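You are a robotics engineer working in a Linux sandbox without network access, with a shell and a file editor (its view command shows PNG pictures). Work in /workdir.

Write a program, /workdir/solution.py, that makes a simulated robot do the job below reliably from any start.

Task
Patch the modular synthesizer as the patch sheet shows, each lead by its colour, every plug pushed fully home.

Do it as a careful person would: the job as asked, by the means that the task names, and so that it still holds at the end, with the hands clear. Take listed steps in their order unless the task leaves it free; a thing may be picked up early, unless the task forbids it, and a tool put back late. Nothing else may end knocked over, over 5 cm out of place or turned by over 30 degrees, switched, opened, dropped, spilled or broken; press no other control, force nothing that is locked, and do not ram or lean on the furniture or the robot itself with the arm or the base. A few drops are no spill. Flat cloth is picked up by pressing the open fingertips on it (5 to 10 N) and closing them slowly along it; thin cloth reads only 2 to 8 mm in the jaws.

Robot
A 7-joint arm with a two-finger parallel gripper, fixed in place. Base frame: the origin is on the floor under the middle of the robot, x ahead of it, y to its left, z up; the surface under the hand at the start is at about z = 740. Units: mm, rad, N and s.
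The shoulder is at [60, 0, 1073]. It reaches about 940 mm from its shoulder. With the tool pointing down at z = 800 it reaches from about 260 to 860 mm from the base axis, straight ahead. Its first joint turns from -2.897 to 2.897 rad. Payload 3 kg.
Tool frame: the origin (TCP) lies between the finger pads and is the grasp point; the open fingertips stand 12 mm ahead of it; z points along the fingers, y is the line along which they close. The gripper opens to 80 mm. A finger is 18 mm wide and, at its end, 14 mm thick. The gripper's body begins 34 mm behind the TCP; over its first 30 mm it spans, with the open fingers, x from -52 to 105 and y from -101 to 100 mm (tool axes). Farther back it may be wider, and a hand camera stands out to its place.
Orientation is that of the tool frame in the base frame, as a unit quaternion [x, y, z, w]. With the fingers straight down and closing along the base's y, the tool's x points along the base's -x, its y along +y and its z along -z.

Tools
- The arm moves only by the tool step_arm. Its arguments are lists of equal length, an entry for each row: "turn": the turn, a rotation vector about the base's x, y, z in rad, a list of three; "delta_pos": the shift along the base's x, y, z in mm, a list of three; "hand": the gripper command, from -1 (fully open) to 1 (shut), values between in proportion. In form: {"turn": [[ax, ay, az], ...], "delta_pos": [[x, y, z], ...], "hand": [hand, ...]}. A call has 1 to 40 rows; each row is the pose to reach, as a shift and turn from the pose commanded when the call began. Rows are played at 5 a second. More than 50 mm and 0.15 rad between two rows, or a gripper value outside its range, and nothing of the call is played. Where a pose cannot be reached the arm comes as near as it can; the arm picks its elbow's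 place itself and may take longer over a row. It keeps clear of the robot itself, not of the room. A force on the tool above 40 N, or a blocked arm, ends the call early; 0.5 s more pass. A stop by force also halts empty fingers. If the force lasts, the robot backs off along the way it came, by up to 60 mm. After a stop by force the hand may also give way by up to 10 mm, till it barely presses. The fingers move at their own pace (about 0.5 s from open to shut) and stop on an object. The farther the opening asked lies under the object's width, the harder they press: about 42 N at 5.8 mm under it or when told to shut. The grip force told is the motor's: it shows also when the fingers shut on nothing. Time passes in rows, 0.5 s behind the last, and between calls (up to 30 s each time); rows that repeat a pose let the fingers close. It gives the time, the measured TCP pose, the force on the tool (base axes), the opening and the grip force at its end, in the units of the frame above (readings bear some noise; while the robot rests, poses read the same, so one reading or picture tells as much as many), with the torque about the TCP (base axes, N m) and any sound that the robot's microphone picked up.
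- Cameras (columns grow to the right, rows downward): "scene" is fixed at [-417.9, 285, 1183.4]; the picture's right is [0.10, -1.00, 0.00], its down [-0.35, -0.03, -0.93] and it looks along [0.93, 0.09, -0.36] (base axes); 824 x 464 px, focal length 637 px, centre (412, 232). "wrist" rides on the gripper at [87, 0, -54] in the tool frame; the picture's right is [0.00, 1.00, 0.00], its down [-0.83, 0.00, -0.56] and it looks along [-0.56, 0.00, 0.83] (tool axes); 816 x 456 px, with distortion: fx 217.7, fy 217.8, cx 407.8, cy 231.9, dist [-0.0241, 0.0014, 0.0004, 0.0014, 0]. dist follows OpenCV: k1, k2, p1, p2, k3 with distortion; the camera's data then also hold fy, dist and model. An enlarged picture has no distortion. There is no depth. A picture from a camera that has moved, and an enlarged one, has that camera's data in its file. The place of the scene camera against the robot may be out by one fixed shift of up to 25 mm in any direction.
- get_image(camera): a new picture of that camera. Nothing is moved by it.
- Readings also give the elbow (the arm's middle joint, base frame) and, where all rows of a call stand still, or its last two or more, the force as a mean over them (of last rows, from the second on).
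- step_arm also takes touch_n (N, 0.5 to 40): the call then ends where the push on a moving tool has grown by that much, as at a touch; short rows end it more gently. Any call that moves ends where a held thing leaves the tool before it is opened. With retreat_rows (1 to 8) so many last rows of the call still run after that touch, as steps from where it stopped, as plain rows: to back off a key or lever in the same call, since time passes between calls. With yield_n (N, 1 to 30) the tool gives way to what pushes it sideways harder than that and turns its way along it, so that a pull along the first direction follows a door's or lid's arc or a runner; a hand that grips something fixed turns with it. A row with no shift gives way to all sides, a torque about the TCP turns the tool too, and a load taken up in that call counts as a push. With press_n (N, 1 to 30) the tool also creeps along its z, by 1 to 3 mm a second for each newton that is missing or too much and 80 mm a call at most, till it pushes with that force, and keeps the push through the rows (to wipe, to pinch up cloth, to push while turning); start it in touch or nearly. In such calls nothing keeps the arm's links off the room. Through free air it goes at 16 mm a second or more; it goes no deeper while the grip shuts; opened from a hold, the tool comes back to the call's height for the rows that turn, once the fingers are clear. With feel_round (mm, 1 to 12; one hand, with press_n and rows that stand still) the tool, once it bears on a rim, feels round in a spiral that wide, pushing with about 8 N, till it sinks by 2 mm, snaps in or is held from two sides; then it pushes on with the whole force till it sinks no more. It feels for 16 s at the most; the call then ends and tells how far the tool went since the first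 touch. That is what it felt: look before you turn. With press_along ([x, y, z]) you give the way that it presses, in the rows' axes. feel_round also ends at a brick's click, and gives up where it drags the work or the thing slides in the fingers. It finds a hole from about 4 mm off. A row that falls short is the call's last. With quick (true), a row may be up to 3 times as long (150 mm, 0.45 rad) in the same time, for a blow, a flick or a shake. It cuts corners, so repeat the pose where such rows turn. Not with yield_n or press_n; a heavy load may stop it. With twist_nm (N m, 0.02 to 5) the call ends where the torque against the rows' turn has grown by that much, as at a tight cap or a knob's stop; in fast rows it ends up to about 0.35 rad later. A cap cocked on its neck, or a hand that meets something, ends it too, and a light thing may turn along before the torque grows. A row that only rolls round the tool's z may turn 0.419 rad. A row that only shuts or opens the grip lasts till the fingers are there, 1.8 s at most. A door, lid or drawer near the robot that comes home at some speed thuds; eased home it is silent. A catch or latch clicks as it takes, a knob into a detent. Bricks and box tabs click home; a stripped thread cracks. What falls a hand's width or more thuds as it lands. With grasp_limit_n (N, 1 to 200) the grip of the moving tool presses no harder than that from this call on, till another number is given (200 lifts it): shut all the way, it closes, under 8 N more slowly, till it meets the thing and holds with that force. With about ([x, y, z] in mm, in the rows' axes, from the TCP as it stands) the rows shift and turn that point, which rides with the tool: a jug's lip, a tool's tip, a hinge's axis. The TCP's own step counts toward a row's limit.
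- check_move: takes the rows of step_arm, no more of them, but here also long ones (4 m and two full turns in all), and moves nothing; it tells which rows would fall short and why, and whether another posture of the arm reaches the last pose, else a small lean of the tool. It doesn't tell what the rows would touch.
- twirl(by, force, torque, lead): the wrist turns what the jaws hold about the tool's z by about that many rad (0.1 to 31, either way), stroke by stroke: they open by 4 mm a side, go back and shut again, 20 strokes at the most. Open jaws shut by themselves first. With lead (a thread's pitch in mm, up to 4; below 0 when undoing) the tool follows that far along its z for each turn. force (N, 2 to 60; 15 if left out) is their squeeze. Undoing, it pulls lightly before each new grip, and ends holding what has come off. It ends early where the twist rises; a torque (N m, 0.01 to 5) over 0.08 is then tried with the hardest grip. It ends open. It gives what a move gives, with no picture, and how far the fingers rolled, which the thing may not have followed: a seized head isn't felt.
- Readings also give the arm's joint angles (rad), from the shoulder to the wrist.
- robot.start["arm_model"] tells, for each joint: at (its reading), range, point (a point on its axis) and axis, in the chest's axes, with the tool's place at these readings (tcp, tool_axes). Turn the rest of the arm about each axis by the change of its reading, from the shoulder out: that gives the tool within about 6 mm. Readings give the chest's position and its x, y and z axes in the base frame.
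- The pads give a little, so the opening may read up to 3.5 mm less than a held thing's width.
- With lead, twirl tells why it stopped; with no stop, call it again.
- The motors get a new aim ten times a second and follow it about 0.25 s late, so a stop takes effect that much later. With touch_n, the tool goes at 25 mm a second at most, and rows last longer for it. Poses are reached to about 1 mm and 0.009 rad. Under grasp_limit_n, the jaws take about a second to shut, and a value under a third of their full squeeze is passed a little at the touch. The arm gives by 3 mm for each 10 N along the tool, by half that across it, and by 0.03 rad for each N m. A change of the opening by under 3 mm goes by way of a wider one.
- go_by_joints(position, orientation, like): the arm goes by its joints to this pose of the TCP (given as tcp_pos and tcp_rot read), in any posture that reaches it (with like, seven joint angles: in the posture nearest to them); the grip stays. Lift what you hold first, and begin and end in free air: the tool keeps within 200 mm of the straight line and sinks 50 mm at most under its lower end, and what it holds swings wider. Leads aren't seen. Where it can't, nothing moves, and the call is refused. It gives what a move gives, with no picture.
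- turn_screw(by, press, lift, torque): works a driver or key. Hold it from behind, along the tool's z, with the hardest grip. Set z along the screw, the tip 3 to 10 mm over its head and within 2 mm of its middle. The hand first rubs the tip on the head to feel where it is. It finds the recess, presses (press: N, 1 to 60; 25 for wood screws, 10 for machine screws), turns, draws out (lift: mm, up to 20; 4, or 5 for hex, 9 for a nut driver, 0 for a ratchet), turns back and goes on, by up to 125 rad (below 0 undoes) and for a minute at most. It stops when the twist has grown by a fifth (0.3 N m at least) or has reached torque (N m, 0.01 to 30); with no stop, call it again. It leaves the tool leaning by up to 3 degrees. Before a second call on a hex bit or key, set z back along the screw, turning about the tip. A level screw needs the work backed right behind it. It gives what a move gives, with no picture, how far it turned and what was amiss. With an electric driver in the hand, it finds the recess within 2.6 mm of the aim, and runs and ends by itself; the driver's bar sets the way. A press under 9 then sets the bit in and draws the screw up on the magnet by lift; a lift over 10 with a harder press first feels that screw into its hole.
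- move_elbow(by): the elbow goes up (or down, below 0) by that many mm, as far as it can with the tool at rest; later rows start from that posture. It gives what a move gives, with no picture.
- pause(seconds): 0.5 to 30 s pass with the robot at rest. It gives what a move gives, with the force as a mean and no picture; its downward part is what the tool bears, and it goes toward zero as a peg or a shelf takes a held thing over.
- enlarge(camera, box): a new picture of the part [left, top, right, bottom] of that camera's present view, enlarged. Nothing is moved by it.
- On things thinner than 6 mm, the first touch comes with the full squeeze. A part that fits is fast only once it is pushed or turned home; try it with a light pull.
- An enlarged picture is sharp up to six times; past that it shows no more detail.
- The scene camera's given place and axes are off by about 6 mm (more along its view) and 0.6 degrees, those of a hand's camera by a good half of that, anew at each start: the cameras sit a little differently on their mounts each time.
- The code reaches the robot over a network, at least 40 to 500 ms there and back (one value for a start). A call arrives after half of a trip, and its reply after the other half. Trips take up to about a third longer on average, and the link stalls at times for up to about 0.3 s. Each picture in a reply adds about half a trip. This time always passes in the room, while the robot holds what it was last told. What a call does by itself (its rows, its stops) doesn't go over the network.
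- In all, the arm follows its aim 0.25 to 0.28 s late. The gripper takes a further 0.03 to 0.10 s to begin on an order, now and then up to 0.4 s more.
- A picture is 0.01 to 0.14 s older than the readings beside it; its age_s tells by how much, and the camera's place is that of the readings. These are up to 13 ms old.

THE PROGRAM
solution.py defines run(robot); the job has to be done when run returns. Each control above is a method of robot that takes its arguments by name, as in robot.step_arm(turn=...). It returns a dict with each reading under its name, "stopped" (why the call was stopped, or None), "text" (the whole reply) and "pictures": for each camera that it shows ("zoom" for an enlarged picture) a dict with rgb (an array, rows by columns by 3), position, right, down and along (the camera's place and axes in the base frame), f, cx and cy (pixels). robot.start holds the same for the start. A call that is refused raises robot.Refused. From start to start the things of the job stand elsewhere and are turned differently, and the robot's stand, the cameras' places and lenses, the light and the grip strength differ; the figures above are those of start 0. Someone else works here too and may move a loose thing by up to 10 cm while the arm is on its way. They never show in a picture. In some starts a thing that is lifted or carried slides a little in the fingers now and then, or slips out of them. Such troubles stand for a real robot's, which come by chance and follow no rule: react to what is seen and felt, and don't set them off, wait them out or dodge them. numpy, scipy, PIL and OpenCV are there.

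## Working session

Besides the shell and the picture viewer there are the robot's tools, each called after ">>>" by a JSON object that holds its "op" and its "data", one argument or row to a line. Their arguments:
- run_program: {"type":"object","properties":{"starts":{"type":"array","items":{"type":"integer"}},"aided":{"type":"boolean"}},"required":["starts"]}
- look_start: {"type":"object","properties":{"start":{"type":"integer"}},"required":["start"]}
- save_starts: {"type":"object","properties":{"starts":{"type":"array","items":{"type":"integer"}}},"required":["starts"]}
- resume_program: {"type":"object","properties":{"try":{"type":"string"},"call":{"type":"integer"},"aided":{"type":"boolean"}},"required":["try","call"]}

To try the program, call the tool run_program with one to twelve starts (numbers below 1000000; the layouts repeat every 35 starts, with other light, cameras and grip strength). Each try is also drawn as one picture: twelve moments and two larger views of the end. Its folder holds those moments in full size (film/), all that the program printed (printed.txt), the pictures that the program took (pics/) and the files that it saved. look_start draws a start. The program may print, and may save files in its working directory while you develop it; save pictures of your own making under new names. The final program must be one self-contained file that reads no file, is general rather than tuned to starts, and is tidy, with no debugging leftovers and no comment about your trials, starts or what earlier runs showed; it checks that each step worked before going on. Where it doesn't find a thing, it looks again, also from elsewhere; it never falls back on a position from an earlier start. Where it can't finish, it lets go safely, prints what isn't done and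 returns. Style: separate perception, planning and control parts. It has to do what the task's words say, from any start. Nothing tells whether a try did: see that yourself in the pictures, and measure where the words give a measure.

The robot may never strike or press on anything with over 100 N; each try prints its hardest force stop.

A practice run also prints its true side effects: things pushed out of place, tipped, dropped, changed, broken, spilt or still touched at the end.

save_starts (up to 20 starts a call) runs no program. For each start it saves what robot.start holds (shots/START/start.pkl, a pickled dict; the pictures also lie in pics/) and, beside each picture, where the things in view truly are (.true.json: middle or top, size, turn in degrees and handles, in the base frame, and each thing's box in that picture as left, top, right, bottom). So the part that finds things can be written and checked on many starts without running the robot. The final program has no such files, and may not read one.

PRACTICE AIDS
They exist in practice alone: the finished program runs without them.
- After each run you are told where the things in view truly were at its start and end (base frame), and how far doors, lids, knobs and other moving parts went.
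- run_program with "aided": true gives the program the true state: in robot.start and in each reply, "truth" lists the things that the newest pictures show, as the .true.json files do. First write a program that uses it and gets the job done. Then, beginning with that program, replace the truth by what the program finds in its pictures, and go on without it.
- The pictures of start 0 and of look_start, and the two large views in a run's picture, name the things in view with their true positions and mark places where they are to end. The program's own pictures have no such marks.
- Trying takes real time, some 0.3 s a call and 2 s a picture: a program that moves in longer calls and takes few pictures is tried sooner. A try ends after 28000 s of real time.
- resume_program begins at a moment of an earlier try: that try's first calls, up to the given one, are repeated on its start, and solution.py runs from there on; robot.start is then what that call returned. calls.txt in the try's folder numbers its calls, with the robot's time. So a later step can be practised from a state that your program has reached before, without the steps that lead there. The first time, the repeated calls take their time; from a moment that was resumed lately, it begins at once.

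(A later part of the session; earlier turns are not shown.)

```bash
cd /workdir && cat src/q_scout.py src/p_arm.py src/p_eye.py
```

```text
# ======================================================================================
# Control: looking around
# ======================================================================================


class Scout:
    """Takes the hand about the table, and keeps what its camera has found there."""

    def __init__(self, robot):
        self.arm = Arm(robot)
        self.camera = Camera(self.arm)
        self.room = self.gains = None
        self.patch = {}                     # colour: its two jacks
        self.sightings = {}                 # colour: where its loose plugs were last seen, and their axes
        self.overview = []                  # the newest wide pictures of the table

    def travel(self, target, opening=None):
        """Goes to a pose by way of free air."""
        self.arm.raise_elbow()
        if self.arm.contorted():
            self.arm.go_home()
        points = hand_points(max(self.arm.gap, opening or 0.0))
        self.arm.go(*route(self.room, self.arm.aim, target, points), step=35.0, settle=1, opening=opening)

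    def in_front(self, x, y=-70.0, z=200.0):
        """The pose at this place of the panel's frame from which the camera looks towards the back."""
        return Pose(self.room.panel.out([x, y, z]), axes(-UP, -self.room.panel.R[:, 1]))

    # ---- the survey ------------------------------------------------------------------

    def survey(self):
        """Finds the synthesizer, calibrates the hand camera on it, reads the sheet and maps the obstacles."""
        panel = self.seek_panel()
        for height in (0.0, 35.0, 70.0):
            top, sides, close_ups = self.look_around(panel, height)
            panel, mount, miss = calibrate(close_ups, panel)
            if miss < 0.2:
                break
        else:
            raise Setback("the synthesizer's jacks cannot be made out")
        self.camera.mount = mount
        for view in [top, *close_ups, *itertools.chain(*sides)]:
            view.set_mount(mount)
        self.gains = white_gains(close_ups[0], panel)
        self.overview = [top] + [views[0] for views in sides]
        self.room = Room(panel, self.study_sheet(panel), find_brink(self.overview, panel))
        self.room.add_surfaces(np.vstack([surface_points(first, others) for first, *others in sides]))
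        for colour in self.patch:
            self.note_sightings(colour)

    def seek_panel(self):
        """The panel's rough pose, from the first pictures or, failing that, from further ones."""
        start = self.arm.aim
        around = np.r_[start.p[:2], TABLE_GUESS + PANEL_HEIGHT]
        pictures = self.arm.robot.start["pictures"]
        views = itertools.chain((View(pictures[name]) for name in ("wrist", "scene")), self.sweep(start))
        for view in views:
            score, panel = find_panel(view, around, 600.0)
            if score > 0.7:
                self.arm.go(Pose(panel.out([0, -70, 210]), axes(-UP, -panel.R[:, 1])), settle=1, opening=80.0)
                score, panel = find_panel(self.camera.picture(), np.r_[panel.p[:2], around[2]], 150.0)
                if score > 0.7:
                    return flat_pose(*panel.p[:2], around[2], yaw_of(panel))
        raise Setback("no synthesizer is to be seen")

    def sweep(self, start):
        for swing in (0.0, 0.6, -0.6):
            R = turn(UP * swing)
            self.arm.go(Pose(R @ start.p + UP * 80, R @ start.R), settle=1)
            yield self.camera.picture()

    def look_around(self, panel, height):
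        """Pictures of the panel and of the table to both its sides: (from the top, sides, close-ups)."""
        across, back = panel.R[:, 0], panel.R[:, 1]
        self.arm.go(Pose(panel.out([0, -70, 180 + height]), axes(-UP, -back)), settle=1)
        top, sides, close_ups = self.camera.picture(), [], [self.camera.close_up(panel.out(JACKS), 20)]
        for side in (1, -1):
            R = axes(-UP + 0.22 * side * across, -side * across)
            sides.append([])
            for y, z in ((-10, 170), (-55, 170), (-10, 215)):
                self.arm.go(Pose(panel.out([side * (120 - height / 2), y, z + height]), R), settle=1)
                if not sides[-1]:
                    close_ups.append(self.camera.close_up(panel.out(JACKS[side * JACKS[:, 0] > 40]), 30))
                sides[-1].append(self.camera.picture())
        return top, sides, close_ups

    def study_sheet(self, panel):
        """Reads the patch, from as many places as it takes, and gives the sheet's pose."""
        back = panel.R[:, 1]
        corners = panel.out([[x, y, z] for x in (-270, 270) for y, z in ((110, -PANEL_HEIGHT), (280, 190))])
        for x, y, z in ((0, -70, 270), (-70, -90, 300), (70, -90, 300), (0, -130, 330)):
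            self.arm.move(Pose(panel.out([x, y, z]), axes(-UP + 0.65 * back, -back)), settle=1)
            view = self.camera.close_up(corners)
            foot = find_sheet(view, self.gains, panel)
            self.patch = read_sheet(view, self.gains, foot) or {}
            if self.patch:
                return foot
        raise Setback("the patch sheet cannot be read")

    # ---- keeping track of the synthesizer --------------------------------------------

    def follow_panel(self, view, reach=5.0):
        """Brings the panel's pose up to date from a picture; tells whether that showed it where it was."""
        panel = track_panel(view, self.room.panel, reach)
        self.room.panel = panel or self.room.panel
        return panel is not None

    def look_at_jacks(self, place, count):
        """A close picture of the jacks nearest to a place of the panel's frame."""
        near = JACKS[np.argsort(np.linalg.norm(JACKS - place, axis=1))[:count]]
        return self.camera.close_up(self.room.panel.out(near[:, None] + lattice((-14, 14), (-14, 14), (0,))))

    def overlook(self):
        """Goes up over the synthesizer, and finds it anew unless most of its free jacks show where they were."""
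        room = self.room
        self.travel(self.in_front(np.clip(room.panel.into(self.arm.aim.p)[0], -90, 90)))
        view = self.look_at_jacks(np.zeros(3), len(JACKS))
        if len(jack_pixels(view, room.panel, 3.0)[0]) < 0.7 * (len(JACKS) - len(room.plugged)):
            score, rough = find_panel(self.camera.picture(), room.panel.p, 160.0)
            if score > 0.45:
                room.panel = flat_pose(*rough.p[:2], room.panel.p[2], yaw_of(rough))
            view = self.look_at_jacks(np.zeros(3), len(JACKS))
            self.follow_panel(view, 12.0)
        if not self.follow_panel(view):
            raise Setback("the synthesizer is not where it was")

    # ---- finding leads ---------------------------------------------------------------

    def shade(self, view, *colours):
        """A view's map of these leads' colours, without the marks on the sheet."""
        shade = np.max([colour_map(view.rgb, self.gains, colour) for colour in colours], axis=0)
        for low, high in (((-200, 10), (-140, 140)), ((-195, 150), (195, 260))):
            points = sheet_face(self.room.sheet).out(lattice(*np.linspace(low, high, 6).T, (0,)))
            pixels = view.project(points)[view.pose.into(points)[:, 2] > 30]
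            if len(pixels) > 2:
                cv2.fillConvexPoly(shade, cv2.convexHull(pixels.astype(np.int32)), 0.0)
        return shade

    def jacks_done(self, colour):
        return [jack for jack in self.patch[colour] if jack in self.room.plugged]

    def anchor(self, colour):
        """Where a lead's cable leaves the plug that is in already, or None."""
        return next((self.room.panel.out(JACKS[jack] + UP * (PLUG_LENGTH - PIN_LENGTH)) for jack in self.jacks_done(colour)), None)

    def loose_seeds(self, colour, views, shades, around, reach, heights):
        """Points where a loose plug of this lead may have its middle."""
        seeds, anchor = colour_seeds(views, shades, self.room.table, around, reach, heights), self.anchor(colour)
        if anchor is not None:
            seeds = seeds[np.linalg.norm(seeds - anchor, axis=1) < LEAD_LENGTH - PLUG_LENGTH]
        return seeds[self.room.distance(seeds) > 0] if len(seeds) else seeds

    def note_sightings(self, colour):
        """Keeps the places where the wide pictures hint at loose plugs of a colour."""
        shades = [self.shade(view, colour) for view in self.overview]
        seeds = self.loose_seeds(colour, self.overview, shades, self.room.panel.p, 540.0, (5.5, 20.0, 57.5))
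        self.sightings[colour] = []
        while len(seeds) and len(self.sightings[colour]) < 3:
            near = np.linalg.norm(seeds - seeds[0], axis=1) < 75
            self.sightings[colour].append((seeds[near].mean(0), None))
            seeds = seeds[~near]

    def take_overview(self):
        places = sorted((-150, 0, 150), key=lambda x: x * np.sign(-self.room.panel.into(self.arm.aim.p)[0] or 1))
        self.overview = []
        for x in places:
            self.travel(self.in_front(x), LOOKING_OPENING)
            self.overview.append(self.camera.picture())

    def places_to_look(self, colour, jack, thorough):
        """Where a lead's loose plugs were seen, then where fresh pictures hint at them, then all round the case."""
        mouth = self.room.panel.out(JACKS[jack])
        yield from sorted(self.sightings[colour][:2], key=lambda place: np.linalg.norm(place[0] - mouth))
        self.take_overview()
        self.note_sightings(colour)
        yield from list(self.sightings[colour])
        if thorough:
            ring = np.array([[-240, 100], [-240, -60], [-90, -120], [90, -120], [240, -60], [240, 100], [-90, 70], [90, 70]])
            for x, y in sorted(ring, key=lambda place: np.linalg.norm(place - JACKS[jack, :2])):
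                yield self.room.panel.out([x, y, BARREL_RADIUS - PANEL_HEIGHT]), None

    def look_for_plugs(self, colour, target, axis):
        """The loose plugs of a lead near a place, measured in two close pictures, and those pictures."""
        room, views = self.room, []
        for pose in viewpoints(room, target, self.arm.aim, room.outward(target) if axis is None else axis):
            self.travel(pose, LOOKING_OPENING)
            views.append(self.camera.close_up(target + lattice((-105, 105), (-105, 105), (0,)) @ pose.R.T))
        if not views:
            return [], views
        shades = [self.shade(view, colour) for view in views]
        heights = (5.5, 10.0, 15.0, 21.0, 28.0, 35.0, 43.0, 50.0, 57.5, 64.0)
        seeds = self.loose_seeds(colour, views, shades, target, 190.0, heights)[:1200]
        plugs = [measure_loose(views, shades, plug, room.floor(plug.middle)) for plug in spot_plugs(views, shades, seeds, room.floor)]
        plugs = [plug for plug in plugs if plug.support > 0.45 and room.distance(plug.at(np.linspace(16, 40, 7))).min() > 0]
        return sorted(plugs, key=lambda plug: -plug.support), views

    def clutter(self, plug, views):
        """What lies about a loose plug in its pictures."""
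        shades, floor = [without(view, self.shade(view, *COLOURS), plug) for view in views], self.room.floor(plug.middle)
        seeds = colour_seeds(views, shades, floor, plug.middle, 65.0, (5.5, 10.0))[:400]
        others = [measure_loose(views, shades, other, floor) for other in spot_plugs(views, shades, seeds, self.room.floor)]
        return Clutter(lead_points(views, shades, floor, plug.middle, 55.0, (2.0, 6.0, 11.0, 17.0), 1.5),
                       [other for other in others if other.support > 0.3])

    # ---- checking the patch ----------------------------------------------------------

    def inspect(self):
        """The plugged jacks that are not in order, with how far the barrel stands off the panel; None where the jack is empty."""
        room, gaps, empty = self.room, {jack: [] for jack in self.room.plugged}, set()
        self.arm.heard.discard("pop")
        places = ((-90, -110, 0.0), (90, -110, 0.0), (0, -110, 0.0), (-190, -70, -0.8), (190, -70, 0.8), (-90, -40, -1.3), (90, -40, 1.3))
        for x, y, swing in places:
            if all(seen and min(seen) <= HOME_GAP for seen in gaps.values()):
                break
            pose = self.in_front(x, y, 165.0)
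            self.travel(Pose(pose.p, turn(UP * swing) @ pose.R), LOOKING_OPENING)
            view = self.look_at_jacks(np.array([x, 0.0, 0.0]), len(JACKS))
            self.follow_panel(view)
            empty.update(jack_pixels(view, room.panel, 2.0)[0].tolist())
            shades = {colour: colour_map(view.rgb, self.gains, colour) for colour in self.patch}
            for jack, seen in gaps.items():
                gap = seated_gap(view, shades[room.plugged[jack]], room.panel.out(JACKS[jack]))
                seen.extend([] if gap is None else [gap])
        return {jack: min(seen, default=None) for jack, seen in gaps.items() if (min(seen) > HOME_GAP if seen else jack in empty)}

# ======================================================================================
# Control: the arm and its cameras
# ======================================================================================


class Setback(Exception):
    """A step did not work; the job goes on from a fresh look."""


class Lost(Setback):
    """A lead is nowhere to be got at."""


class Arm:
    """Moves the tool to poses of the base frame and keeps the newest readings."""

    def __init__(self, robot):
        self.robot = robot
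        self.heard = set()                  # "snap": a plug went home; "pop": one came out
        self.note(robot.start)
        self.aim = self.pose
        self.trail = [self.aim]             # the rows that the last stopped call had played
        self.opening = 0.0 if self.reading["finger_force"] > 3 else self.gap

    def note(self, reading):
        self.reading = reading
        self.pose = Pose(np.array(reading["tcp_pos"], float), Rotation.from_quat(reading["tcp_rot"]).as_matrix())
        self.gap = reading["finger_gap"]
        self.force = np.array(reading["contact_force"], float)
        self.heard.update(sound for sound in ("snap", "pop") if sound in str(reading.get("heard")))

    def rows(self, poses):
        return dict(turn=[turn_between(self.aim.R, pose.R).tolist() for pose in poses],
                    delta_pos=[(pose.p - self.aim.p).tolist() for pose in poses],
                    hand=[float(np.clip(1 - self.opening / 40, -1, 1))] * len(poses))

    def call(self, control, **arguments):
        try:
            self.note(control(**arguments))
        except self.robot.Refused as refusal:
            raise Setback(f"a move was refused: {refusal}") from None

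    def play(self, poses, **options):
        """Plays poses as rows. Gives None if all were played, else why the robot stopped."""
        trail = [self.aim]
        for first in range(0, len(poses), 40):
            part = poses[first:first + 40]
            self.call(self.robot.step_arm, **self.rows(part), **options)
            if self.reading["stopped"] or "out of reach" in self.reading["text"]:
                self.trail = trail + played_part([self.aim] + part, self.pose)
                self.aim = self.trail[-1] if self.reading["stopped"] else self.pose
                return self.reading["stopped"] or "a pose is out of reach"
            trail, self.aim = trail + part, part[-1]
        return None

    def move(self, *targets, step=45.0, spin=0.14, settle=0, opening=None, **options):
        """Goes through the targets along straight lines, in rows of at most `step` and `spin`."""
        if opening is not None:
            self.opening = opening
        poses = interpolate([self.aim, *targets], step, spin)
        return self.play(poses + poses[-1:] * settle, **options)

    def go(self, *targets, **options):
        """A move that has to be played to its end."""
        stopped = self.move(*targets, **options)
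        if stopped:
            raise Setback(f"the arm was stopped: {stopped}")

    def shift(self, by, **options):
        self.go(self.aim.shifted(by), **options)

    def retrace(self, rows=None):
        """Goes back along the way of the last stopped call, by so many rows or all of them."""
        self.go(*self.trail[-2::-1][:rows])

    def set_grip(self, opening, **options):
        self.opening = opening
        self.play([self.aim], **options)

    def elbow_aside(self):
        """How far the elbow has swung out of the upright plane through the shoulder and the wrist."""
        normal = unit(np.cross(UP, self.pose.out(WRIST_PLACE) - SHOULDER))
        return abs((self.reading["elbow"] - SHOULDER) @ normal)

    def raise_elbow(self):
        """Keeps the elbow from drifting to one side, where the arm would run into its joints' limits."""
        if self.elbow_aside() > 90.0:
            self.call(self.robot.move_elbow, by=150.0)

    def contorted(self):
        """Whether the upper arm is twisted or the elbow swung so far that the arm may get stuck."""
        return abs(self.reading["joint angles"][2]) > 1.3 or self.elbow_aside() > 140.0

    def go_home(self):
        """Goes up, and by the joints back to the posture of the start."""
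        start = self.robot.start
        home = start["tcp_pos"] + UP * 60
        self.move(self.aim.shifted(UP * max(0.0, home[2] - self.aim.p[2])))
        self.call(self.robot.go_by_joints, position=home.tolist(), orientation=list(start["tcp_rot"]), like=list(start["joint angles"]))
        self.aim = self.pose


def played_part(path, pose):
    """The rows of a path that a call has played before it stopped at `pose`, and where it left the commanded pose."""
    fine = [(row, each) for row in range(1, len(path)) for each in (path[row - 1], *interpolate(path[row - 1:row + 1], 0.5, 0.004))]
    misses = [np.linalg.norm(each.p - pose.p) + 100 * np.linalg.norm(each.R - pose.R) for _, each in fine]
    row, nearest = fine[int(np.argmin(misses))]
    return path[1:row] + [nearest if min(misses) < 4 else pose]


class Camera:
    """The hand camera."""

    def __init__(self, arm):
        self.arm = arm
        self.mount = np.zeros(6)
        self.lens = View(arm.robot.start["pictures"]["wrist"])
        self.in_tool = Pose(arm.pose.into(self.lens.stated.p), arm.pose.R.T @ self.lens.stated.R)

    def picture(self):
        return View(self.arm.robot.get_image(camera="wrist")["pictures"]["wrist"], self.mount)

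    def close_up(self, points, margin=8):
        """An enlarged picture that holds these points."""
        self.lens.stated = Pose(self.arm.pose.out(self.in_tool.p), self.arm.pose.R @ self.in_tool.R)
        self.lens.set_mount(self.mount)
        pixels = np.clip(self.lens.project(np.reshape(points, (-1, 3))), 0, self.lens.size)
        low, high = pixels.min(0) - margin, pixels.max(0) + margin
        size = self.lens.size * np.clip(np.max((high - low) / self.lens.size), 1 / 6, 1.0)
        corner = np.clip((low + high - size) / 2, 0, self.lens.size - size)
        box = [int(edge) for edge in (*corner, *(corner + size))]
        return View(self.arm.robot.enlarge(camera="wrist", box=box)["pictures"]["zoom"], self.mount)

    def tool_of(self, view):
        """The tool's pose when a picture was taken, as the camera's own place gives it."""
        return Pose.placing(self.in_tool.p, view.stated.p, view.stated.R @ self.in_tool.R.T)
```

```bash
cd /workdir && cat src/k_room.py src/l_grasp.py
```

```text
# ======================================================================================
# Planning: room for the hand
# ======================================================================================


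def lattice(xs, ys, zs):
    return np.array(list(itertools.product(xs, ys, zs)), float)


def fingertips(opening):
    """The corners and edges of the fingers' ends, in the tool frame."""
    inner = opening / 2
    return lattice((-9, 0, 9), (-inner - 14, -inner - 7, -inner, inner, inner + 7, inner + 14), (FINGER_END,))


def hand_points(opening):
    """Points on the undersides of the fingers, the gripper, its camera and the wrist, in the tool frame."""
    flanks = [lattice((-9, 9), (-opening / 2 - out, opening / 2 + out), (z,)) for out, z in ((16, 0), (21, -14), (26, -28))]
    camera = [lattice((x,), (-15, -5, 5, 15), (z,)) for x, z in
              ((35, -66), (48, -66), (61, -66), (75, -61), (86, -54), (97, -47), (105, -58), (111, -72))]
    wrist = [60 * heading(angle) + UP * z for angle in np.arange(0, 6.2, np.pi / 6) for z in (-130, -190, -250)]
    return np.vstack([fingertips(opening), *flanks, *camera, wrist,
                      lattice((-20, -7, 7, 20), np.linspace(-102, 102, 21), (-34,)),
                      lattice((-22, 22), (-102, -60, 60, 102), (-65, -100)),
                      lattice((-52, -40, -28), np.linspace(-30, 30, 6), (-50,))])


def box_distance(points, low, high):
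    """The distance from an axis-parallel box; below zero inside it."""
    beyond = np.maximum(np.subtract(low, points), points - high)
    return np.linalg.norm(np.maximum(beyond, 0), axis=-1) + np.minimum(beyond.max(-1), 0)


class Room:
    """What is known to stand on and around the table."""

    def __init__(self, panel, sheet, brink):
        self.panel, self.sheet, self.brink = panel, sheet, brink
        self.table = panel.p[2] - PANEL_HEIGHT
        self.plugged = {}                   # jack: colour of the plug in it
        self.others = cKDTree(np.full((1, 3), 1e5))

    def add_surfaces(self, points):
        """Takes as obstacles those surface points that are not the synthesizer's, the sheet's or the arm's."""
        unknown = (np.minimum(self.from_case(points), self.from_sheet(points)) > 22) & (np.linalg.norm(points[:, :2], axis=1) > 230)
        self.others = cKDTree(obstacle_columns(points[unknown], self.table))

    def from_case(self, points):
        local = np.abs(self.panel.into(points) + UP * 200) - UP * 200
        rim = CASE_HEIGHT - PANEL_HEIGHT
        return np.min([box_distance(local, [-99, -99, -200], [CASE_HALF[0], CASE_FRONT, 0]),
                       box_distance(local, [CASE_HALF[0] - 14, -99, -200], [*CASE_HALF, rim]),
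                       box_distance(local, [-99, PANEL_HALF_DEPTH, -200], [CASE_HALF[0], CASE_FRONT, rim])], axis=0)

    def from_sheet(self, points):
        top = SHEET_SIZE[1] * np.sin(SHEET_SLOPE)
        around = box_distance(self.sheet.into(points), [-SHEET_SIZE[0] / 2, 0, -200], [SHEET_SIZE[0] / 2, SHEET_STAND, top])
        return np.maximum(around, sheet_face(self.sheet).into(points)[..., 2]) - 3

    def distance(self, points, ignore=None):
        """How far points are from everything but the table, the loose leads and the plug in jack `ignore`."""
        local = self.panel.into(points)
        nearest = np.min([self.from_case(points), self.from_sheet(points), box_distance(local, *KNOB_STRIP),
                          self.others.query(points, distance_upper_bound=45.0)[0] - 3], axis=0)
        for jack in self.plugged.keys() - {ignore}:
            top = JACKS[jack] + UP * (PLUG_LENGTH - PIN_LENGTH)
            nearest = np.minimum(nearest, box_distance(local, JACKS[jack], top) - BARREL_RADIUS - 1)
        return np.minimum(nearest, 40.0)

    def clearance(self, poses, points, ignore=None):
        """For each pose, the least distance that these points of the tool keep."""
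        return self.distance(np.array([pose.out(points) for pose in poses]), ignore).min(1)

    def floor(self, point):
        """The height of what lies under a point: the panel or the table."""
        return self.panel.p[2] if np.all(np.abs(self.panel.into(point)[:2]) < CASE_HALF) else self.table

    def outward(self, point):
        """The way along which the hand can lie beside the nearest side of the case."""
        x, y, _ = self.panel.into(point)
        return self.panel.R @ ([np.sign(x), 0, 0] if abs(y) - CASE_HALF[1] > abs(x) - CASE_HALF[0] + 20 else [0, -1, 0])

    def hides(self, eye, point):
        return bool(self.distance(np.linspace(point + 4 * unit(eye - point), eye, 60)).min() < 0)


def strain(pose):
    """Zero where the arm reaches a pose with ease, also from above, and over 1 where it does not."""
    wrist = pose.out(WRIST_PLACE) - SHOULDER
    down = wrist @ pose.R[:, 2]
    stretch = np.hypot(np.sqrt(max(wrist @ wrist - down ** 2, 0.0)) - 88.0, down)
    roll = wrist_roll(pose)
    return max(0.0, (stretch - 690) / 30, (335 - np.linalg.norm(wrist[:2])) / 35,
               1 + (ROLL_RANGE[0] - roll) / 0.25, 1 + (roll - ROLL_RANGE[1]) / 0.25)


def within_reach(pose):
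    """A pose with the tool leaning away from the shoulder as far as it takes to reach it."""
    sideways = np.cross(heading(bearing(pose.p)), UP)
    leaning = [Pose(pose.p, turn(sideways * lean) @ pose.R) for lean in np.arange(0.0, 0.8, 0.15)]
    return min(leaning, key=lambda each: max(strain(each), 0.5))


def turning(start, end):
    return float(np.linalg.norm(lean_and_yaw(end) - lean_and_yaw(start)))


def route(room, start, end, points, anchor=None, lowest=CRUISE):
    """Waypoints from one pose in free air to another, on the first way that keeps these tool points clear.

    With an anchor, the way keeps as near to it as the lead in the hand needs.
    """
    def lifted(pose, height):
        place = pose.p + UP * max(0.0, room.panel.p[2] + height - pose.p[2])
        if anchor is not None:
            place += level(anchor - place) * max(0.0, np.linalg.norm(place - anchor) - max(SLACK_REACH, np.linalg.norm(pose.p - anchor))) * 1.2
        return Pose(place, pose.R)

    ways = []
    for height in (lowest, lowest + 60, lowest + 130):
        first, last = lifted(start, height), lifted(end, height)
        between = room.panel.into((first.p + last.p) / 2)
        hub = room.panel.out([np.clip(between[0], -200, 200), -70.0, between[2]])
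        ways += [[first, last, end], [first, Pose(hub, first.R), Pose(hub, last.R), last, end]]
    need = min(12.0, room.clearance([start, end], points).min() - 1)
    easy, kept = max(1.0, strain(start), strain(end)), []
    for way in ways:
        rows = interpolate([start, *way], 20.0, 0.15)
        kept.append(min(room.clearance(rows, points).min(), need + 10 * (easy + 0.1 - max(map(strain, rows)))))
        if kept[-1] >= need:
            return way
    return ways[int(np.argmax(kept))]


def viewpoints(room, target, start, facing=None):
    """Two poses side by side from which the hand camera looks down on a point of the table; none if there is no room for that."""
    yaws = np.r_[yaw_of(start if facing is None else Pose(target, axes(-UP, facing))) + np.radians(np.arange(0, 360, 30))]
    points, options = hand_points(LOOKING_OPENING), []
    around = target + lattice((-25, 25), (-25, 25), (0,))
    around = np.vstack([target, around[room.distance(around) > 6]])
    for yaw, back in itertools.product(yaws, (30.0, 0.0, 75.0)):
        R = axes(-UP, heading(yaw))
        poses = [Pose(np.r_[target[:2], room.panel.p[2] + CRUISE] + R @ [-back, aside, 0], R) for aside in (-110, -50, 0, 50, 110)]
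        hidden = [np.mean([room.hides(pose.out(CAMERA_PLACE), point) for point in around]) for pose in poses]
        costs = [6 * blind + 0.5 * strain(pose) + max(0.0, 20 - kept) if strain(pose) <= 1 and kept > 5 else np.inf
                 for pose, blind, kept in zip(poses, hidden, room.clearance(poses, points))]
        cost = 0.4 * angle_between(R[:, 0], heading(yaws[0])) + abs(back - 30) / 100
        for first, second, extra in ((1, 3, 0.0), (0, 2, 0.3), (2, 4, 0.3)):
            options.append((cost + extra + costs[first] + costs[second], [poses[first], poses[second]]))
    cost, pair = min(options, key=lambda option: option[0])
    return sorted(pair, key=lambda pose: np.linalg.norm(pose.p - start.p)) if cost < np.inf else []


# ======================================================================================
# Planning: grasps, the roll against the case, and laying a lead out
# ======================================================================================


@dataclass
class Grasp:
    pose: Pose
    opening: float
    held: Plug                  # the plug in the tool frame, once the jaws are shut
    grounded: bool              # whether the fingertips go down to what the plug lies on
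    cost: float


def grasp_shape(plug, floor, place, width, twist, roll, pitch):
    """The grasp of a lying plug at `place`, tip towards the camera, with the hand so turned from plumb and square."""
    R = axes(-UP, turn(UP * twist) @ level(plug.axis)) @ turn([roll, 0, 0]) @ turn([0, pitch, 0])
    opening = width + 26 * abs(np.tan(twist))
    axis = unit((plug.axis @ R) * [1, 0, 1])
    ahead = 3.0 - 12 * np.clip(axis[2], 0, 0.3)
    lowest = -(fingertips(opening) @ R[2]).min()
    deepest = (floor + lowest - plug.at(place)[2] + ahead * R[2, 0]) / -R[2, 2]
    depth = max(deepest, 6.5)
    behind = place - max(0.0, depth - 7.5) - 4 * abs(np.sin(twist))
    pinch = np.array([ahead, 0.0, depth])
    cost = (0.4 * max(0.0, depth - 8)) ** 2 + (twist / 0.6) ** 2 + (roll / 0.3) ** 2 + (pitch / 0.5) ** 2
    cost += ((GRIP_PLACES[0] - place) / 7) ** 2 + (GRIP_WIDTHS[0] - width) / 12
    return Grasp(Pose.placing(pinch, plug.at(behind), R), opening, Plug(pinch + behind * axis, axis), deepest > 4.5,
                 cost + 10 * max(0.0, -axis[2] - 0.1) + (np.inf if depth > DEEPEST_PINCH else 0.0))


def depth_of(held):
    """Where the pads pinch a held plug, as the tool's z."""
    return held.at(pinch_of(held))[2]


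def clutter_cost(grasp, clutter, floor):
    """What it costs that other leads lie under the open fingers, hold them up, or lie between them and the plug."""
    inner = grasp.opening / 2
    local = grasp.pose.into(clutter.points)
    across = np.where(np.abs(local[:, 0]) < 10.5, np.abs(local[:, 1]), 0.0)
    under = (across > inner - 1) & (across < inner + 15.5)
    swept = (across > BARREL_RADIUS + 1) & (across <= inner - 1)
    lift = floor + 2 * CABLE_RADIUS - grasp.pose.out(local * [1, 1, 0] + UP * FINGER_END)[:, 2]
    propping = under & (clutter.points[:, 2] < floor + 2 * CABLE_RADIUS) & (depth_of(grasp.held) + lift > DEEPEST_PINCH)
    behind = np.linspace(0.0, PLUG_LENGTH, 26)
    radii = np.select([behind < PIN_LENGTH, behind <= BARREL_END], [PIN_RADIUS, BARREL_RADIUS], TAIL_RADII[0])
    free = min((np.min(box_distance(grasp.pose.into(plug.at(behind)), [-9, -inner - 14, -99], [9, inner + 14, FINGER_END]) - radii)
                for plug in clutter.plugs), default=np.inf)
    return (2 * np.tanh(under.sum() / 40) + 5 * np.tanh(propping.sum() / 12) + 3 * np.tanh(swept.sum() / 40)
            + np.interp(free, (-4.5, -1.5, 2.0), (5.0, 0.8, 0.0)))


def plan_grasp(room, plug, clutter, failed):
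    """The best grasp of a loose plug that leaves the hand room, or None. `failed` holds poses that did not work."""
    twists, rolls = (np.radians(sorted({*angles, *(-angle for angle in angles)})) for angles in ((0, 15, 30, 45), (0, 3, 5, 7, 9, 11)))
    floor, best = room.floor(plug.middle), None
    pitches = np.radians([-10, 0, 12, 22])
    shapes = [grasp_shape(plug, floor, *shape) for shape in itertools.product(GRIP_PLACES, GRIP_WIDTHS, twists, rolls, pitches)]
    for grasp in sorted(shapes, key=lambda shape: shape.cost):
        limit = best.cost if best else np.inf
        if grasp.cost >= limit:
            break
        effort = strain(grasp.pose)
        grasp.cost += effort + clutter_cost(grasp, clutter, floor)
        for pose in failed:
            away = np.linalg.norm(pose.p - grasp.pose.p)
            grasp.cost += (away < 20) * (1 + 2 * (away + 25 * turning(pose, grasp.pose) < 6))
        if effort > 1 or grasp.cost >= limit:
            continue
        points = grasp.pose.out(hand_points(grasp.opening))
        points[:, 2] = np.maximum(points[:, 2], floor + 5)
        kept = room.distance(points).min()
        grasp.cost += 0.25 * max(0.0, 6 - kept)
        if kept >= 1.0 and grasp.cost < limit:
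            best = grasp
    return best


def plan_laying(room, jack, clutter, failed):
    """Where to lay a plug down for an easy grasp, pointing away from the case and within its lead's reach of a jack."""
    places = [([side * x, y], [side, -0.8 * (y < -80)]) for side in (-1, 1) for x in (250, 275, 300) for y in (-90, -60, -30, 0)]
    places += [([x, y], [0, -1]) for x in range(-160, 161, 40) for y in (-115, -135)]
    points, mouth, options = hand_points(LOOKING_OPENING), room.panel.out(JACKS[jack]), []
    for place, way in places:
        middle, axis = room.panel.out([*place, BARREL_RADIUS - PANEL_HEIGHT]), room.panel.R @ unit([*way, 0])
        plug = Plug(middle + PLUG_MIDDLE * axis, axis)
        grasps = [Pose(middle + UP * 7, axes(-UP, turn(UP * twist) @ axis)) for twist in (-0.35, 0.0, 0.35)]
        away = np.linalg.norm(place - JACKS[jack, :2])
        cost = np.mean(40 - room.clearance(grasps, points)) / 10 + 3 * strain(grasps[1]) + abs(away - 180) / 80 + 5 * (away > 250)
        cost += 3 * np.tanh(np.exp(-np.sum((clutter - middle) ** 2, axis=1) / 35 ** 2).sum() / 15)
        cost += sum(np.linalg.norm(pose.p - middle) < 50 for pose in failed)
        cost += max(0.0, 85 - room.brink.into(plug.tip)[1]) / 10 + 5 * (max(map(strain, laying_path(mouth, plug)[0])) > 1)
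        options.append((cost, plug))
    return min(options, key=lambda option: option[0])[1]


def laying_path(mouth, place):
    """The poses that lift a lead by the plug from the jack at `mouth`, and those that then lay its other plug at `place`."""
    over = Pose(mouth + UP * CRUISE, axes(-UP, -place.axis))
    hanging = Pose(place.tip + UP * HANGING_LENGTH, over.R)
    rising = [over, over.at_height(hanging.p[2] + 90), hanging.shifted(UP * 60)]
    sinking = [hanging, hanging.shifted(-50 * place.axis - UP * 50), over]
    return [[within_reach(pose) for pose in poses] for poses in (rising, sinking)]


def dip_of(held):
    """How far a held plug points from the tool's x towards its z."""
    return float(np.arctan2(held.axis[2], held.axis[0]))


def pinch_of(held):
    """The middle of the part of a held plug's barrel that lies between the pads, as a distance from its tip."""
    behind = np.linspace(PIN_LENGTH, BARREL_END, 53)
    gaps = box_distance(held.at(behind) * [1, 0, 1], [-9, -1, -10], [9, 1, FINGER_END + 4 * abs(held.axis[0])])
    return float(behind[gaps <= max(gaps.min(), 0.0)].mean())


def facing_of(held):
    """1 if a held plug leans towards the camera, -1 if away from it."""
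    return 1.0 if held.axis[0] > 0 else -1.0


def roll_path(held, contact, inward):
    """Poses that stand a held plug upright about its tip, which rests at `contact` on a wall that it leans towards."""
    facing, reach = facing_of(held), pinch_of(held) + 1.0
    dip = np.arctan2(held.axis[2], facing * held.axis[0])
    pinch, tilt = held.at(reach), np.clip(ROLL_START - dip, 0.0, 0.55)
    square = axes(-UP, facing * inward)
    poses = []
    for share in np.linspace(0, 1, 16):
        angle = dip + tilt + share * (ROLL_END - dip - tilt)
        radius = reach - 2.5 * min(1.0, 1.75 * share)
        place = contact + radius * (UP * np.sin(angle) - inward * np.cos(angle))
        poses.append(Pose.placing(pinch, place, square @ turn([0, -facing * tilt * (1 - share), 0])))
    return poses


def plan_roll(room, held, start, jack, anchor, tried):
    """The best place on the case to stand a held plug upright, with the lead's other end at `anchor`.

    Gives the contact and the way into the wall, both in the panel's frame.
    """
    walls = [([side * CASE_HALF[0], y, -6.0], [-side, 0.0, 0.0]) for side in (-1, 1) for y in (-45, -58, -30, -15, 0, 20)]
    walls += [([x, -CASE_FRONT, -6.0], [0.0, 1.0, 0.0]) for x in range(-140, 141, 35)]
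    points, options = hand_points(12.0), []
    for index, (contact, inward) in enumerate(walls):
        way = room.panel.R @ inward
        path = roll_path(held, room.panel.out(contact), way)
        poses = [path[0].shifted(-12 * way), *path[::3]]
        cost = 0.5 * max(0.0, 8 - room.clearance(poses, points).min()) + 10 * (strain(path[0]) > 1) + strain(path[0])
        cost += (np.linalg.norm(path[0].p - start.p) + 2 * np.linalg.norm(contact - JACKS[jack])) / 500 + 0.15 * turning(start, path[0])
        cost += 0.02 * (index % 6) + 1.5 * (inward[1] > 0) + sum(np.linalg.norm(contact - other) < 25 for other in tried)
        if anchor is not None:
            cost += max(0.0, np.linalg.norm(path[0].p - anchor) - SLACK_REACH) / 15
        options.append((cost, np.array(contact, float), np.array(inward)))
    return min(options, key=lambda option: option[0])[1:]


def plan_pull(room, start, taut, side, anchor):
    """Poses that draw a lead out from under an end of the case, which has held the hand back at the place `taut`.

    The pull is as flat as there is room for, and the steeper the more to the back, so that the cable slides off the rear corner.
    """
    points, options = hand_points(12.0), []
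    caught = room.panel.out([side * CASE_HALF[0], 30.0, -PANEL_HEIGHT])
    lengths = max(100.0, np.linalg.norm(taut - caught)) + np.arange(-30, 111, 20)
    for back, slope in itertools.product(np.radians((0, 15, 30, 45, 60)), np.radians((15, 30, 45, 60))):
        places = caught + np.outer(lengths, room.panel.R @ [side * np.cos(back) * np.cos(slope), np.sin(back) * np.cos(slope), np.sin(slope)])
        places[:, 2] = np.maximum(places[:, 2], room.panel.p[2])
        for_lead = room.distance(places * [1, 1, 0] + UP * room.panel.p[2]) > 20
        if anchor is not None:
            for_lead &= np.linalg.norm(places - anchor, axis=1) < SLACK_REACH + 50
        for yaw in np.radians(np.arange(0, 360, 30)):
            poses = [Pose(place, turn(UP * yaw) @ start.R) for place in places]
            free = for_lead & (room.clearance(poses, points) > 20) & [strain(pose) < 1 for pose in poses]
            reach = [*free, False].index(False)
            options.append((0.5 * turning(start, poses[0]) + 2 * slope + 2 * abs(back - slope) - 3.5 * np.sqrt(reach), poses[:reach]))
    need = min(12.0, room.clearance([start], points)[0] - 3)
    for _, poses in sorted(options, key=lambda option: option[0]):
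        if len(poses) > 2 and room.clearance(interpolate([start, poses[0]], 15.0, 0.15), points).min() > need:
            return poses
    return []


def plan_insertion(room, held, jack, start, tried):
    """The tool's pose that has a held plug home in a jack, with room for the open fingers to come and go ahead."""
    points, options = hand_points(RELEASE_OPENING), []
    home = room.panel.out(JACKS[jack] - UP * PIN_LENGTH)
    for yaw in yaw_of(room.panel) + np.radians(np.arange(0, 360, 15)):
        pose = Pose.placing(held.tip, home, plumb(held, heading(yaw)))
        kept = room.clearance([pose.shifted(share * (heading(yaw) * RUN_UP + UP * 6)) for share in (0.0, 0.5, 1.0)], points, jack).min()
        cost = max(0.0, 10 - kept) + 10 * (strain(pose) > 1) + 2.5 * strain(pose) + turning(start, pose)
        options.append((cost + 2 * sum(turning(other, pose) < 0.6 for other in tried), pose))
    return min(options, key=lambda option: option[0])[1]


def plan_peck(misses):
    """Where a hole most likely is, given where the tip met the panel instead.

    All are offsets from its supposed mouth, with x towards the camera and z up. A tip that meets
    the panel late is nearer to the camera than it seemed, by about as much.
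    """
    spots = lattice(np.arange(-5.0, 5.1, 0.25), np.arange(-3.0, 3.1, 0.25), (0.0,))
    late = np.clip(-max(miss[2] for miss in misses) - 0.3, -2.0, 3.0) if misses else 0.0
    odds = (1 + ((spots[:, 0] + late) / 2.0) ** 2 + (spots[:, 1] / 1.3) ** 2) ** -2
    for miss in misses:
        odds *= 1 - 0.9 * np.exp(-(np.linalg.norm((spots - miss)[:, :2], axis=1) / 1.3) ** 3)
    nearness = np.exp(-np.sum((spots[:, None] - spots) ** 2, axis=-1) / 1.2 ** 2)
    return spots[np.argmax(nearness @ odds)]


def plumb(held, facing):
    """The tool's axes, with its x towards `facing`, that point a held plug straight down."""
    return axes(-UP, facing) @ axes(held.axis, np.array([1.0, 0.0, 0.0])).T
```

```bash
cd /workdir && python3 dev/s.py 032_start93 032_start95 | cut -c1-220 | head -90; cat dev/rec.py dev/tlist.py dev/trace.py | head -120
```

```text
== 032_start93
L- L0.85,0.80 c0.8 None c0.8 grip#35 roll up(0,0.0,0.94) IN#49t103
L0.86 c1.3 c1.5 grip#69 roll up(3,0.2,0.90) IN#85t189
L0.87,0.85 c0.0 grip#100! <<The red lead: the jaws did not get hold of the plug.>> overlook#103 L0.86,0.86 c0.0 c1.2 c0.0 grip#113 roll up(5,0.2,0.95) IN#127t283
L0.87 c1.4 grip#150 roll up(6,-0.1,0.94) IN#164t374
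L0.86 c1.1 grip#178 roll up(1,0.0,0.92) IN#192t446
L0.89 None place[-296.1,-106.9] unplug#217 lay_out#220 up(1,0.0,0.96) IN#231t546
leave_plug#237 L0.88 c0.0 grip#247 roll up(9,0.0,0.95) IN#261t628
L0.93,0.86 c1.2 c0.8 grip#275 carry#277 carry#279 carry#281 pull_clear#281 roll up(12,1.0,0.70)! roll roll roll up(12,0.1,0.88) IN#325t807
L0.91 c0.5 grip#345 roll up(8,0.1,0.89) IN#359t892
L0.80,0.79 c0.0 grip#375 roll up(13,0.1,0.82) IN#390t970
L0.85 c0.0 grip#410 roll up(11,0.0,0.90) IN#424t1050
inspect{} <<The patch is done.>> <<real time 1372 s, calls 438>> <<RESULT 10 t 1076.1>>
odd: 97:40N 98:40N 144:move_e 367:go_by_ 376:move_e
== 032_start95
L0.85,0.84 c0.9 c0.0 grip#33 roll up(0,0.1,0.86) IN#48t92
L0.85 c0.8 grip#68 roll up(3,0.0,0.93) IN#83t169
L0.85,0.85 c0.8 c2.0 c0.8 grip#97 roll up(5,0.2,0.95) IN#111t232
L- L0.93 None place[-296.1,-106.9] unplug#140 lay_out#143 up(5,0.0,0.91) IN#150t324
L0.88 c0.4 grip#164 roll up(6,-0.1,0.88) IN#178t394
L0.83 c0.8 grip#192 roll up(1,0.2,0.81) IN#206t459
up(1,0.1,0.85) sweep_round#216 IN#218t478
L- L0.46 None place[-296.1,-106.9] unplug#248 lay_out#251 overlook#257 up(1,0.1,0.84) IN#264t591
L0.84 c0.2 grip#281 roll up(9,0.0,0.95) IN#295t668
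L0.91,0.81 c0.8 c0.2 grip#309 carry#311 carry#313 pull_clear#314 roll! roll up(12,0.0,0.94) IN#336t778
L0.85 c4.2 place[296.1,-106.9] unplug#362 lay_out#365 up(12,0.0,0.89) IN#374t866
L0.97 c0.0 grip#389 roll up(8,0.1,0.93) IN#405t940
L0.86,0.77 c0.2 c0.0 grip#419 roll up(13,0.1,0.85) IN#433t1007
L0.88 c0.0 grip#453 roll up(11,0.0,0.93) IN#471t1086
inspect{} <<The patch is done.>> <<real time 1444 s, calls 479>> <<RESULT 10 t 1101.1>>
odd: 25:go_by_ 34:move_e 69:move_e 227:move_e 322:move_e 343:move_e 381:move_e


import pickle as _pk, time as _tm
class Recorder:
    def __init__(s,robot):
        s._r=robot; s.start=robot.start; s.Refused=robot.Refused; s.log=[]; s.trace=[]; s.calls=0; s.t0=_tm.time(); s._add('start',{},robot.start,0)
    def _add(s,name,k,o,dt):
        o=dict(o)
        if 'pictures' in o: o['pictures']={c:{**p,'rgb':cv2.imencode('.png',p['rgb'])[1]} for c,p in o['pictures'].items()}
        s.log.append((name,k,o,dt))
    def __getattr__(s,name):
        def f(**k):
            if s.log[-1][2].get('time',0)>s.log[0][2]['time']+2400: raise TimeoutError('dev limit')
            s.calls+=1; t=_tm.time(); o=getattr(s._r,name)(**k); s._add(name,k,o,_tm.time()-t); return o
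        return f
    def save(s):
        [_pk.dump(s.log[k:k+100],open('log_%02d.pkl'%(k//100),'wb')) for k in range(0,len(s.log),100)]; _pk.dump(s.trace,open('trace.pkl','wb')); print('real time %.0f s, calls %d'%(_tm.time()-s.t0,len(s.log)))

def fmt(a): return np.array2string(np.asarray(a,float),precision=1,suppress_small=True,separator=',').replace(' ','')
def rep(arm,tag,P=None):
    o=arm.reading; extra=[l for l in o['text'].split('\n') if l.split(':')[0] not in('time','tcp_pos','tcp_rot','contact_force','moment','finger_gap','finger_force','joint angles','elbow','chest position','chest axes',"joints allow a turn about the tool's z of")]
    print(tag,o['time'],fmt(arm.pose.p if P is None else P.into(arm.pose.p)),'e',fmt(arm.pose.p-arm.aim.p),'F',fmt(arm.force),'gap',arm.gap,o['finger_force'],[e[:150] for e in extra])
def tru(o,name):
    print('    ',[(t['centre'],t['yaw'],t['tilt'],t['foot_top_z']) for t in o.get('truth',[]) if name in t['name'] and 'yaw' in t])
def recorded(f):
    def run(robot):
        robot=Recorder(robot)
        try: f(robot)
        finally: robot.save()
    return run


_TRACE_F=['calibrate','spot_plugs','measure_loose','plan_grasp','plan_roll','measure_held','plan_laying']
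_TRACE_M=['survey','seek_panel','look_for_plugs','find_grasp','lower_round','close_on','carry','pull_clear','leave_plug','stand_upright','line_up','press_home','plug_in','overlook','inspect','unplug','find_hole','sweep_round','look_at_held','lay_out','put_down']
_QUIET=['lower_round','look_at_held','press_home','spot_plugs','measure_loose','measure_held','plug_in','seek_panel','survey','find_grasp','plan_roll']


import functools as _ft, copy as _cp, traceback as _tb
_REC=[None]
def _plain(v):
    if isinstance(v,Plug): return ('Plug',v.tip.copy(),v.axis.copy(),v.support)
    if isinstance(v,Pose): return ('Pose',v.p.copy(),v.R.copy())
    if isinstance(v,Grasp): return ('Grasp',_plain(v.pose),v.opening,_plain(v.held),v.grounded,v.cost)
    if isinstance(v,View): return ('View',getattr(v,'idx',None))
    if isinstance(v,(list,tuple)): return [_plain(x) for x in v]
    if isinstance(v,np.ndarray): return v.copy() if v.size<200 else None
    if isinstance(v,dict): return dict(v)
    if isinstance(v,(int,float,str,bool,np.floating,np.integer)): return v
    return None
def _short(v,P=None):
    if isinstance(v,Plug): return f"P{fmt(v.tip if np.abs(v.tip).max()<200 or P is None else P.into(v.tip))}{np.round(v.axis if np.abs(v.tip).max()<200 or P is None else v.axis@P.R,2).tolist()}s{v.support:.2f}".replace(' ','').replace('s0.00','').replace('-0.0,','0,').replace('0.0,','0,')
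    if isinstance(v,Grasp): return f"G(c{v.cost:.1f},o{v.opening:.0f},roll{np.degrees(v.pose.R[2,1]):.0f},pitch{np.degrees(v.pose.R[2,0]):.0f},{_short(v.held)})"
    if isinstance(v,Pose): return fmt(P.into(v.p)) if P else fmt(v.p)
    if isinstance(v,(list,tuple)): return '['+' '.join(_short(x,P) for x in v if not isinstance(x,View))+']'
    if isinstance(v,np.ndarray): return fmt(v) if v.size<10 else '#'
    if isinstance(v,(float,np.floating)): return '%.2f'%v
    if isinstance(v,dict): return str(v)
    return str(v) if v is None or isinstance(v,(int,str,np.integer)) else ''
_JOB=[None]
def _wrap(f,name,method):
    @_ft.wraps(f)
    def g(*a,**k):
        if method: _JOB[0]=a[0]
        J=_JOB[0]; n0=len(_REC[0].log); res='EXC'
        try:
            res=f(*a,**k); return res
        finally:
            P=J.room.panel if J and J.room else None
            st=dict(name=name,n0=n0,n1=len(_REC[0].log),args=_plain(a[1:] if method else a),res=_plain(res),held=_plain(J.held) if J else None,panel=_plain(P),mount=J.camera.mount.copy(),gains=J.gains,plugged=dict(J.room.plugged) if P else {},sheet=_plain(J.room.sheet) if P else None,aim=_plain(J.arm.aim),opening=J.arm.opening,others=J.room.others.data if P and name=='survey' else None,sightings=_cp.deepcopy(J.sightings),lead=J.lead,failed=_plain(J.failed),brink=_plain(J.room.brink) if P else None)
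            _REC[0].trace.append(st)
            if name not in _QUIET and not (name=='carry' and res is None) and not (name=='leave_plug' and len(_REC[0].log)-n0==2): print(f"#{_REC[0].calls} t{J.arm.reading['time']:.0f} {name}",*([J.lead] if name in ('line_up','close_on','unplug') else []),*[x for x in a if isinstance(x,(str,int,np.integer))],'->',_short(res,P),*(['| held',_short(J.held),'gap',J.arm.gap,'F',fmt(J.arm.force)] if method and J.held else []))
    return g
for _n in _TRACE_F: globals()[_n]=_wrap(globals()[_n],_n,False)
for _n in _TRACE_M: setattr(Patcher,_n,_wrap(getattr(Patcher,_n),_n,True))
_vi=View.__init__
def _vinit(s,picture,mount=None):
    _vi(s,picture,mount); s.idx=len(_REC[0].log)-1
View.__init__=_vinit
_run=run
def run(robot):
    robot=Recorder(robot); _REC[0]=robot
    try: _run(robot)
    finally:
        robot.save()
        J=_JOB[0]; print('\n'*1000+' '*3000); print('RESULT',len(J.room.plugged) if J and J.room else None,'t',J.arm.reading['time'])
```

View /workdir/runs/032_start93/film.png

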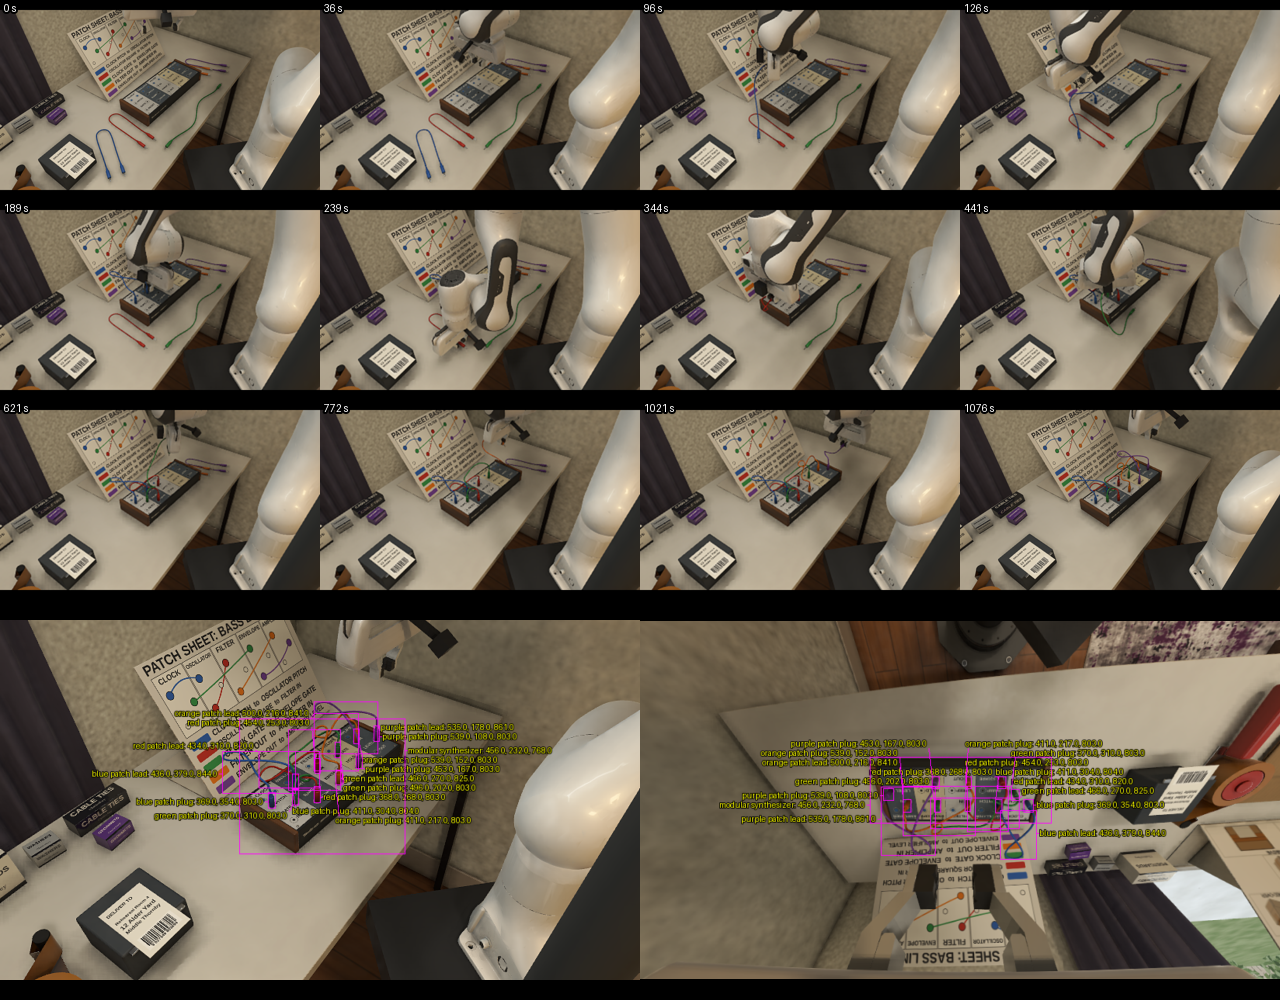

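```bash
cd /workdir && python3 dev/calls.py 032_start93 92-104 | cut -c1-260; grep -n "#9[0-9] \|#10[0-3] " runs/032_start93/printed.txt | cut -c1-250
```

```text
92 t206 r6 d(-100,0,0) h0.45  -> (-275.3,-76.6,148.1) y-90 z(0,0) F(0,-0,1) g21.8/0  
93 enlarge
94 t211 r10 d(69,-26,-160) h0.45  -> (-204.8,-100.5,-8.6) y-91 z(-0,-0) F(-1,0,0) g21.8/0  
95 enlarge
96 t213 r2 d(0,0,-12) h0.45  -> (-204.7,-100.3,-20.9) y-91 z(0,0) F(0,1,-0) g21.8/0  |r(11.5,0.8,26.2)t90 z745
97 t216 r14 d(0,0,-21) h0.45 touch=2.5 -> (-205.4,-100.2,-37.5) y-91 z(-0,0) F(-0,0,2) g21.8/0 stopped in row 11: the force on th |r(11.5,0.1,9.6)t90 z745
98 t217 r1 d(0,0,0) h1.00 lim=6.0 -> (-205.4,-99.8,-39.1) y-91 z(0,-0) F(-0,1,-2) g22.1/0 stopped in row 1:  |r(11.9,0.1,8.0)t90 z745
99 t219 r1 d(0,0,0) h0.50  -> (-205.5,-99.9,-39.8) y-91 z(0,0) F(-1,-1,-0) g21.3/0  |r(11.8,0.1,7.3)t90 z745
100 t221 r4 d(0,0,60) h0.50  -> (-204.2,-100.7,20.4) y-91 z(-0,0) F(0,-0,0) g19.3/0  
101 t222 r1 d(0,0,0) h0.50  -> (-204.2,-100.9,20.2) y-91 z(0,0) F(-1,-1,0) g19.3/0  
102 t225 r10 d(116,30,177) h0.50  -> (-90.6,-70.6,199.3) y-90 z(0,0) F(0,1,-1) g19.3/0  
103 enlarge
104 t227 r6 d(-65,-12,-50) h0.45  -> (-155.7,-80.4,148.7) y-92 z(0,-0) F(-0,0,-0) g22.4/0  

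18:#93 t206 look_for_plugs red -> [[P[-206.7,-137.5,-46.7][-0.02,-1.0,-0.01]s0.87 P[-252.5,-136.5,-46.7][-0.03,-1.0,-0.01]s0.85] []]
19:#93 t206 plan_grasp -> G(c0.0,o22,roll0,pitch0,P[37.4,0.,6.9][1.0,0,0.01])
20:#93 t206 plan_grasp -> G(c0.0,o22,roll0,pitch0,P[37.4,0.,6.8][1.0,0,0.01])
21:#95 t211 plan_grasp -> G(c0.0,o22,roll0,pitch0,P[37.5,0.,6.6][1.0,0,0.0])
22:#100 t221 close_on red -> EXC
24:#103 t225 overlook -> None
```

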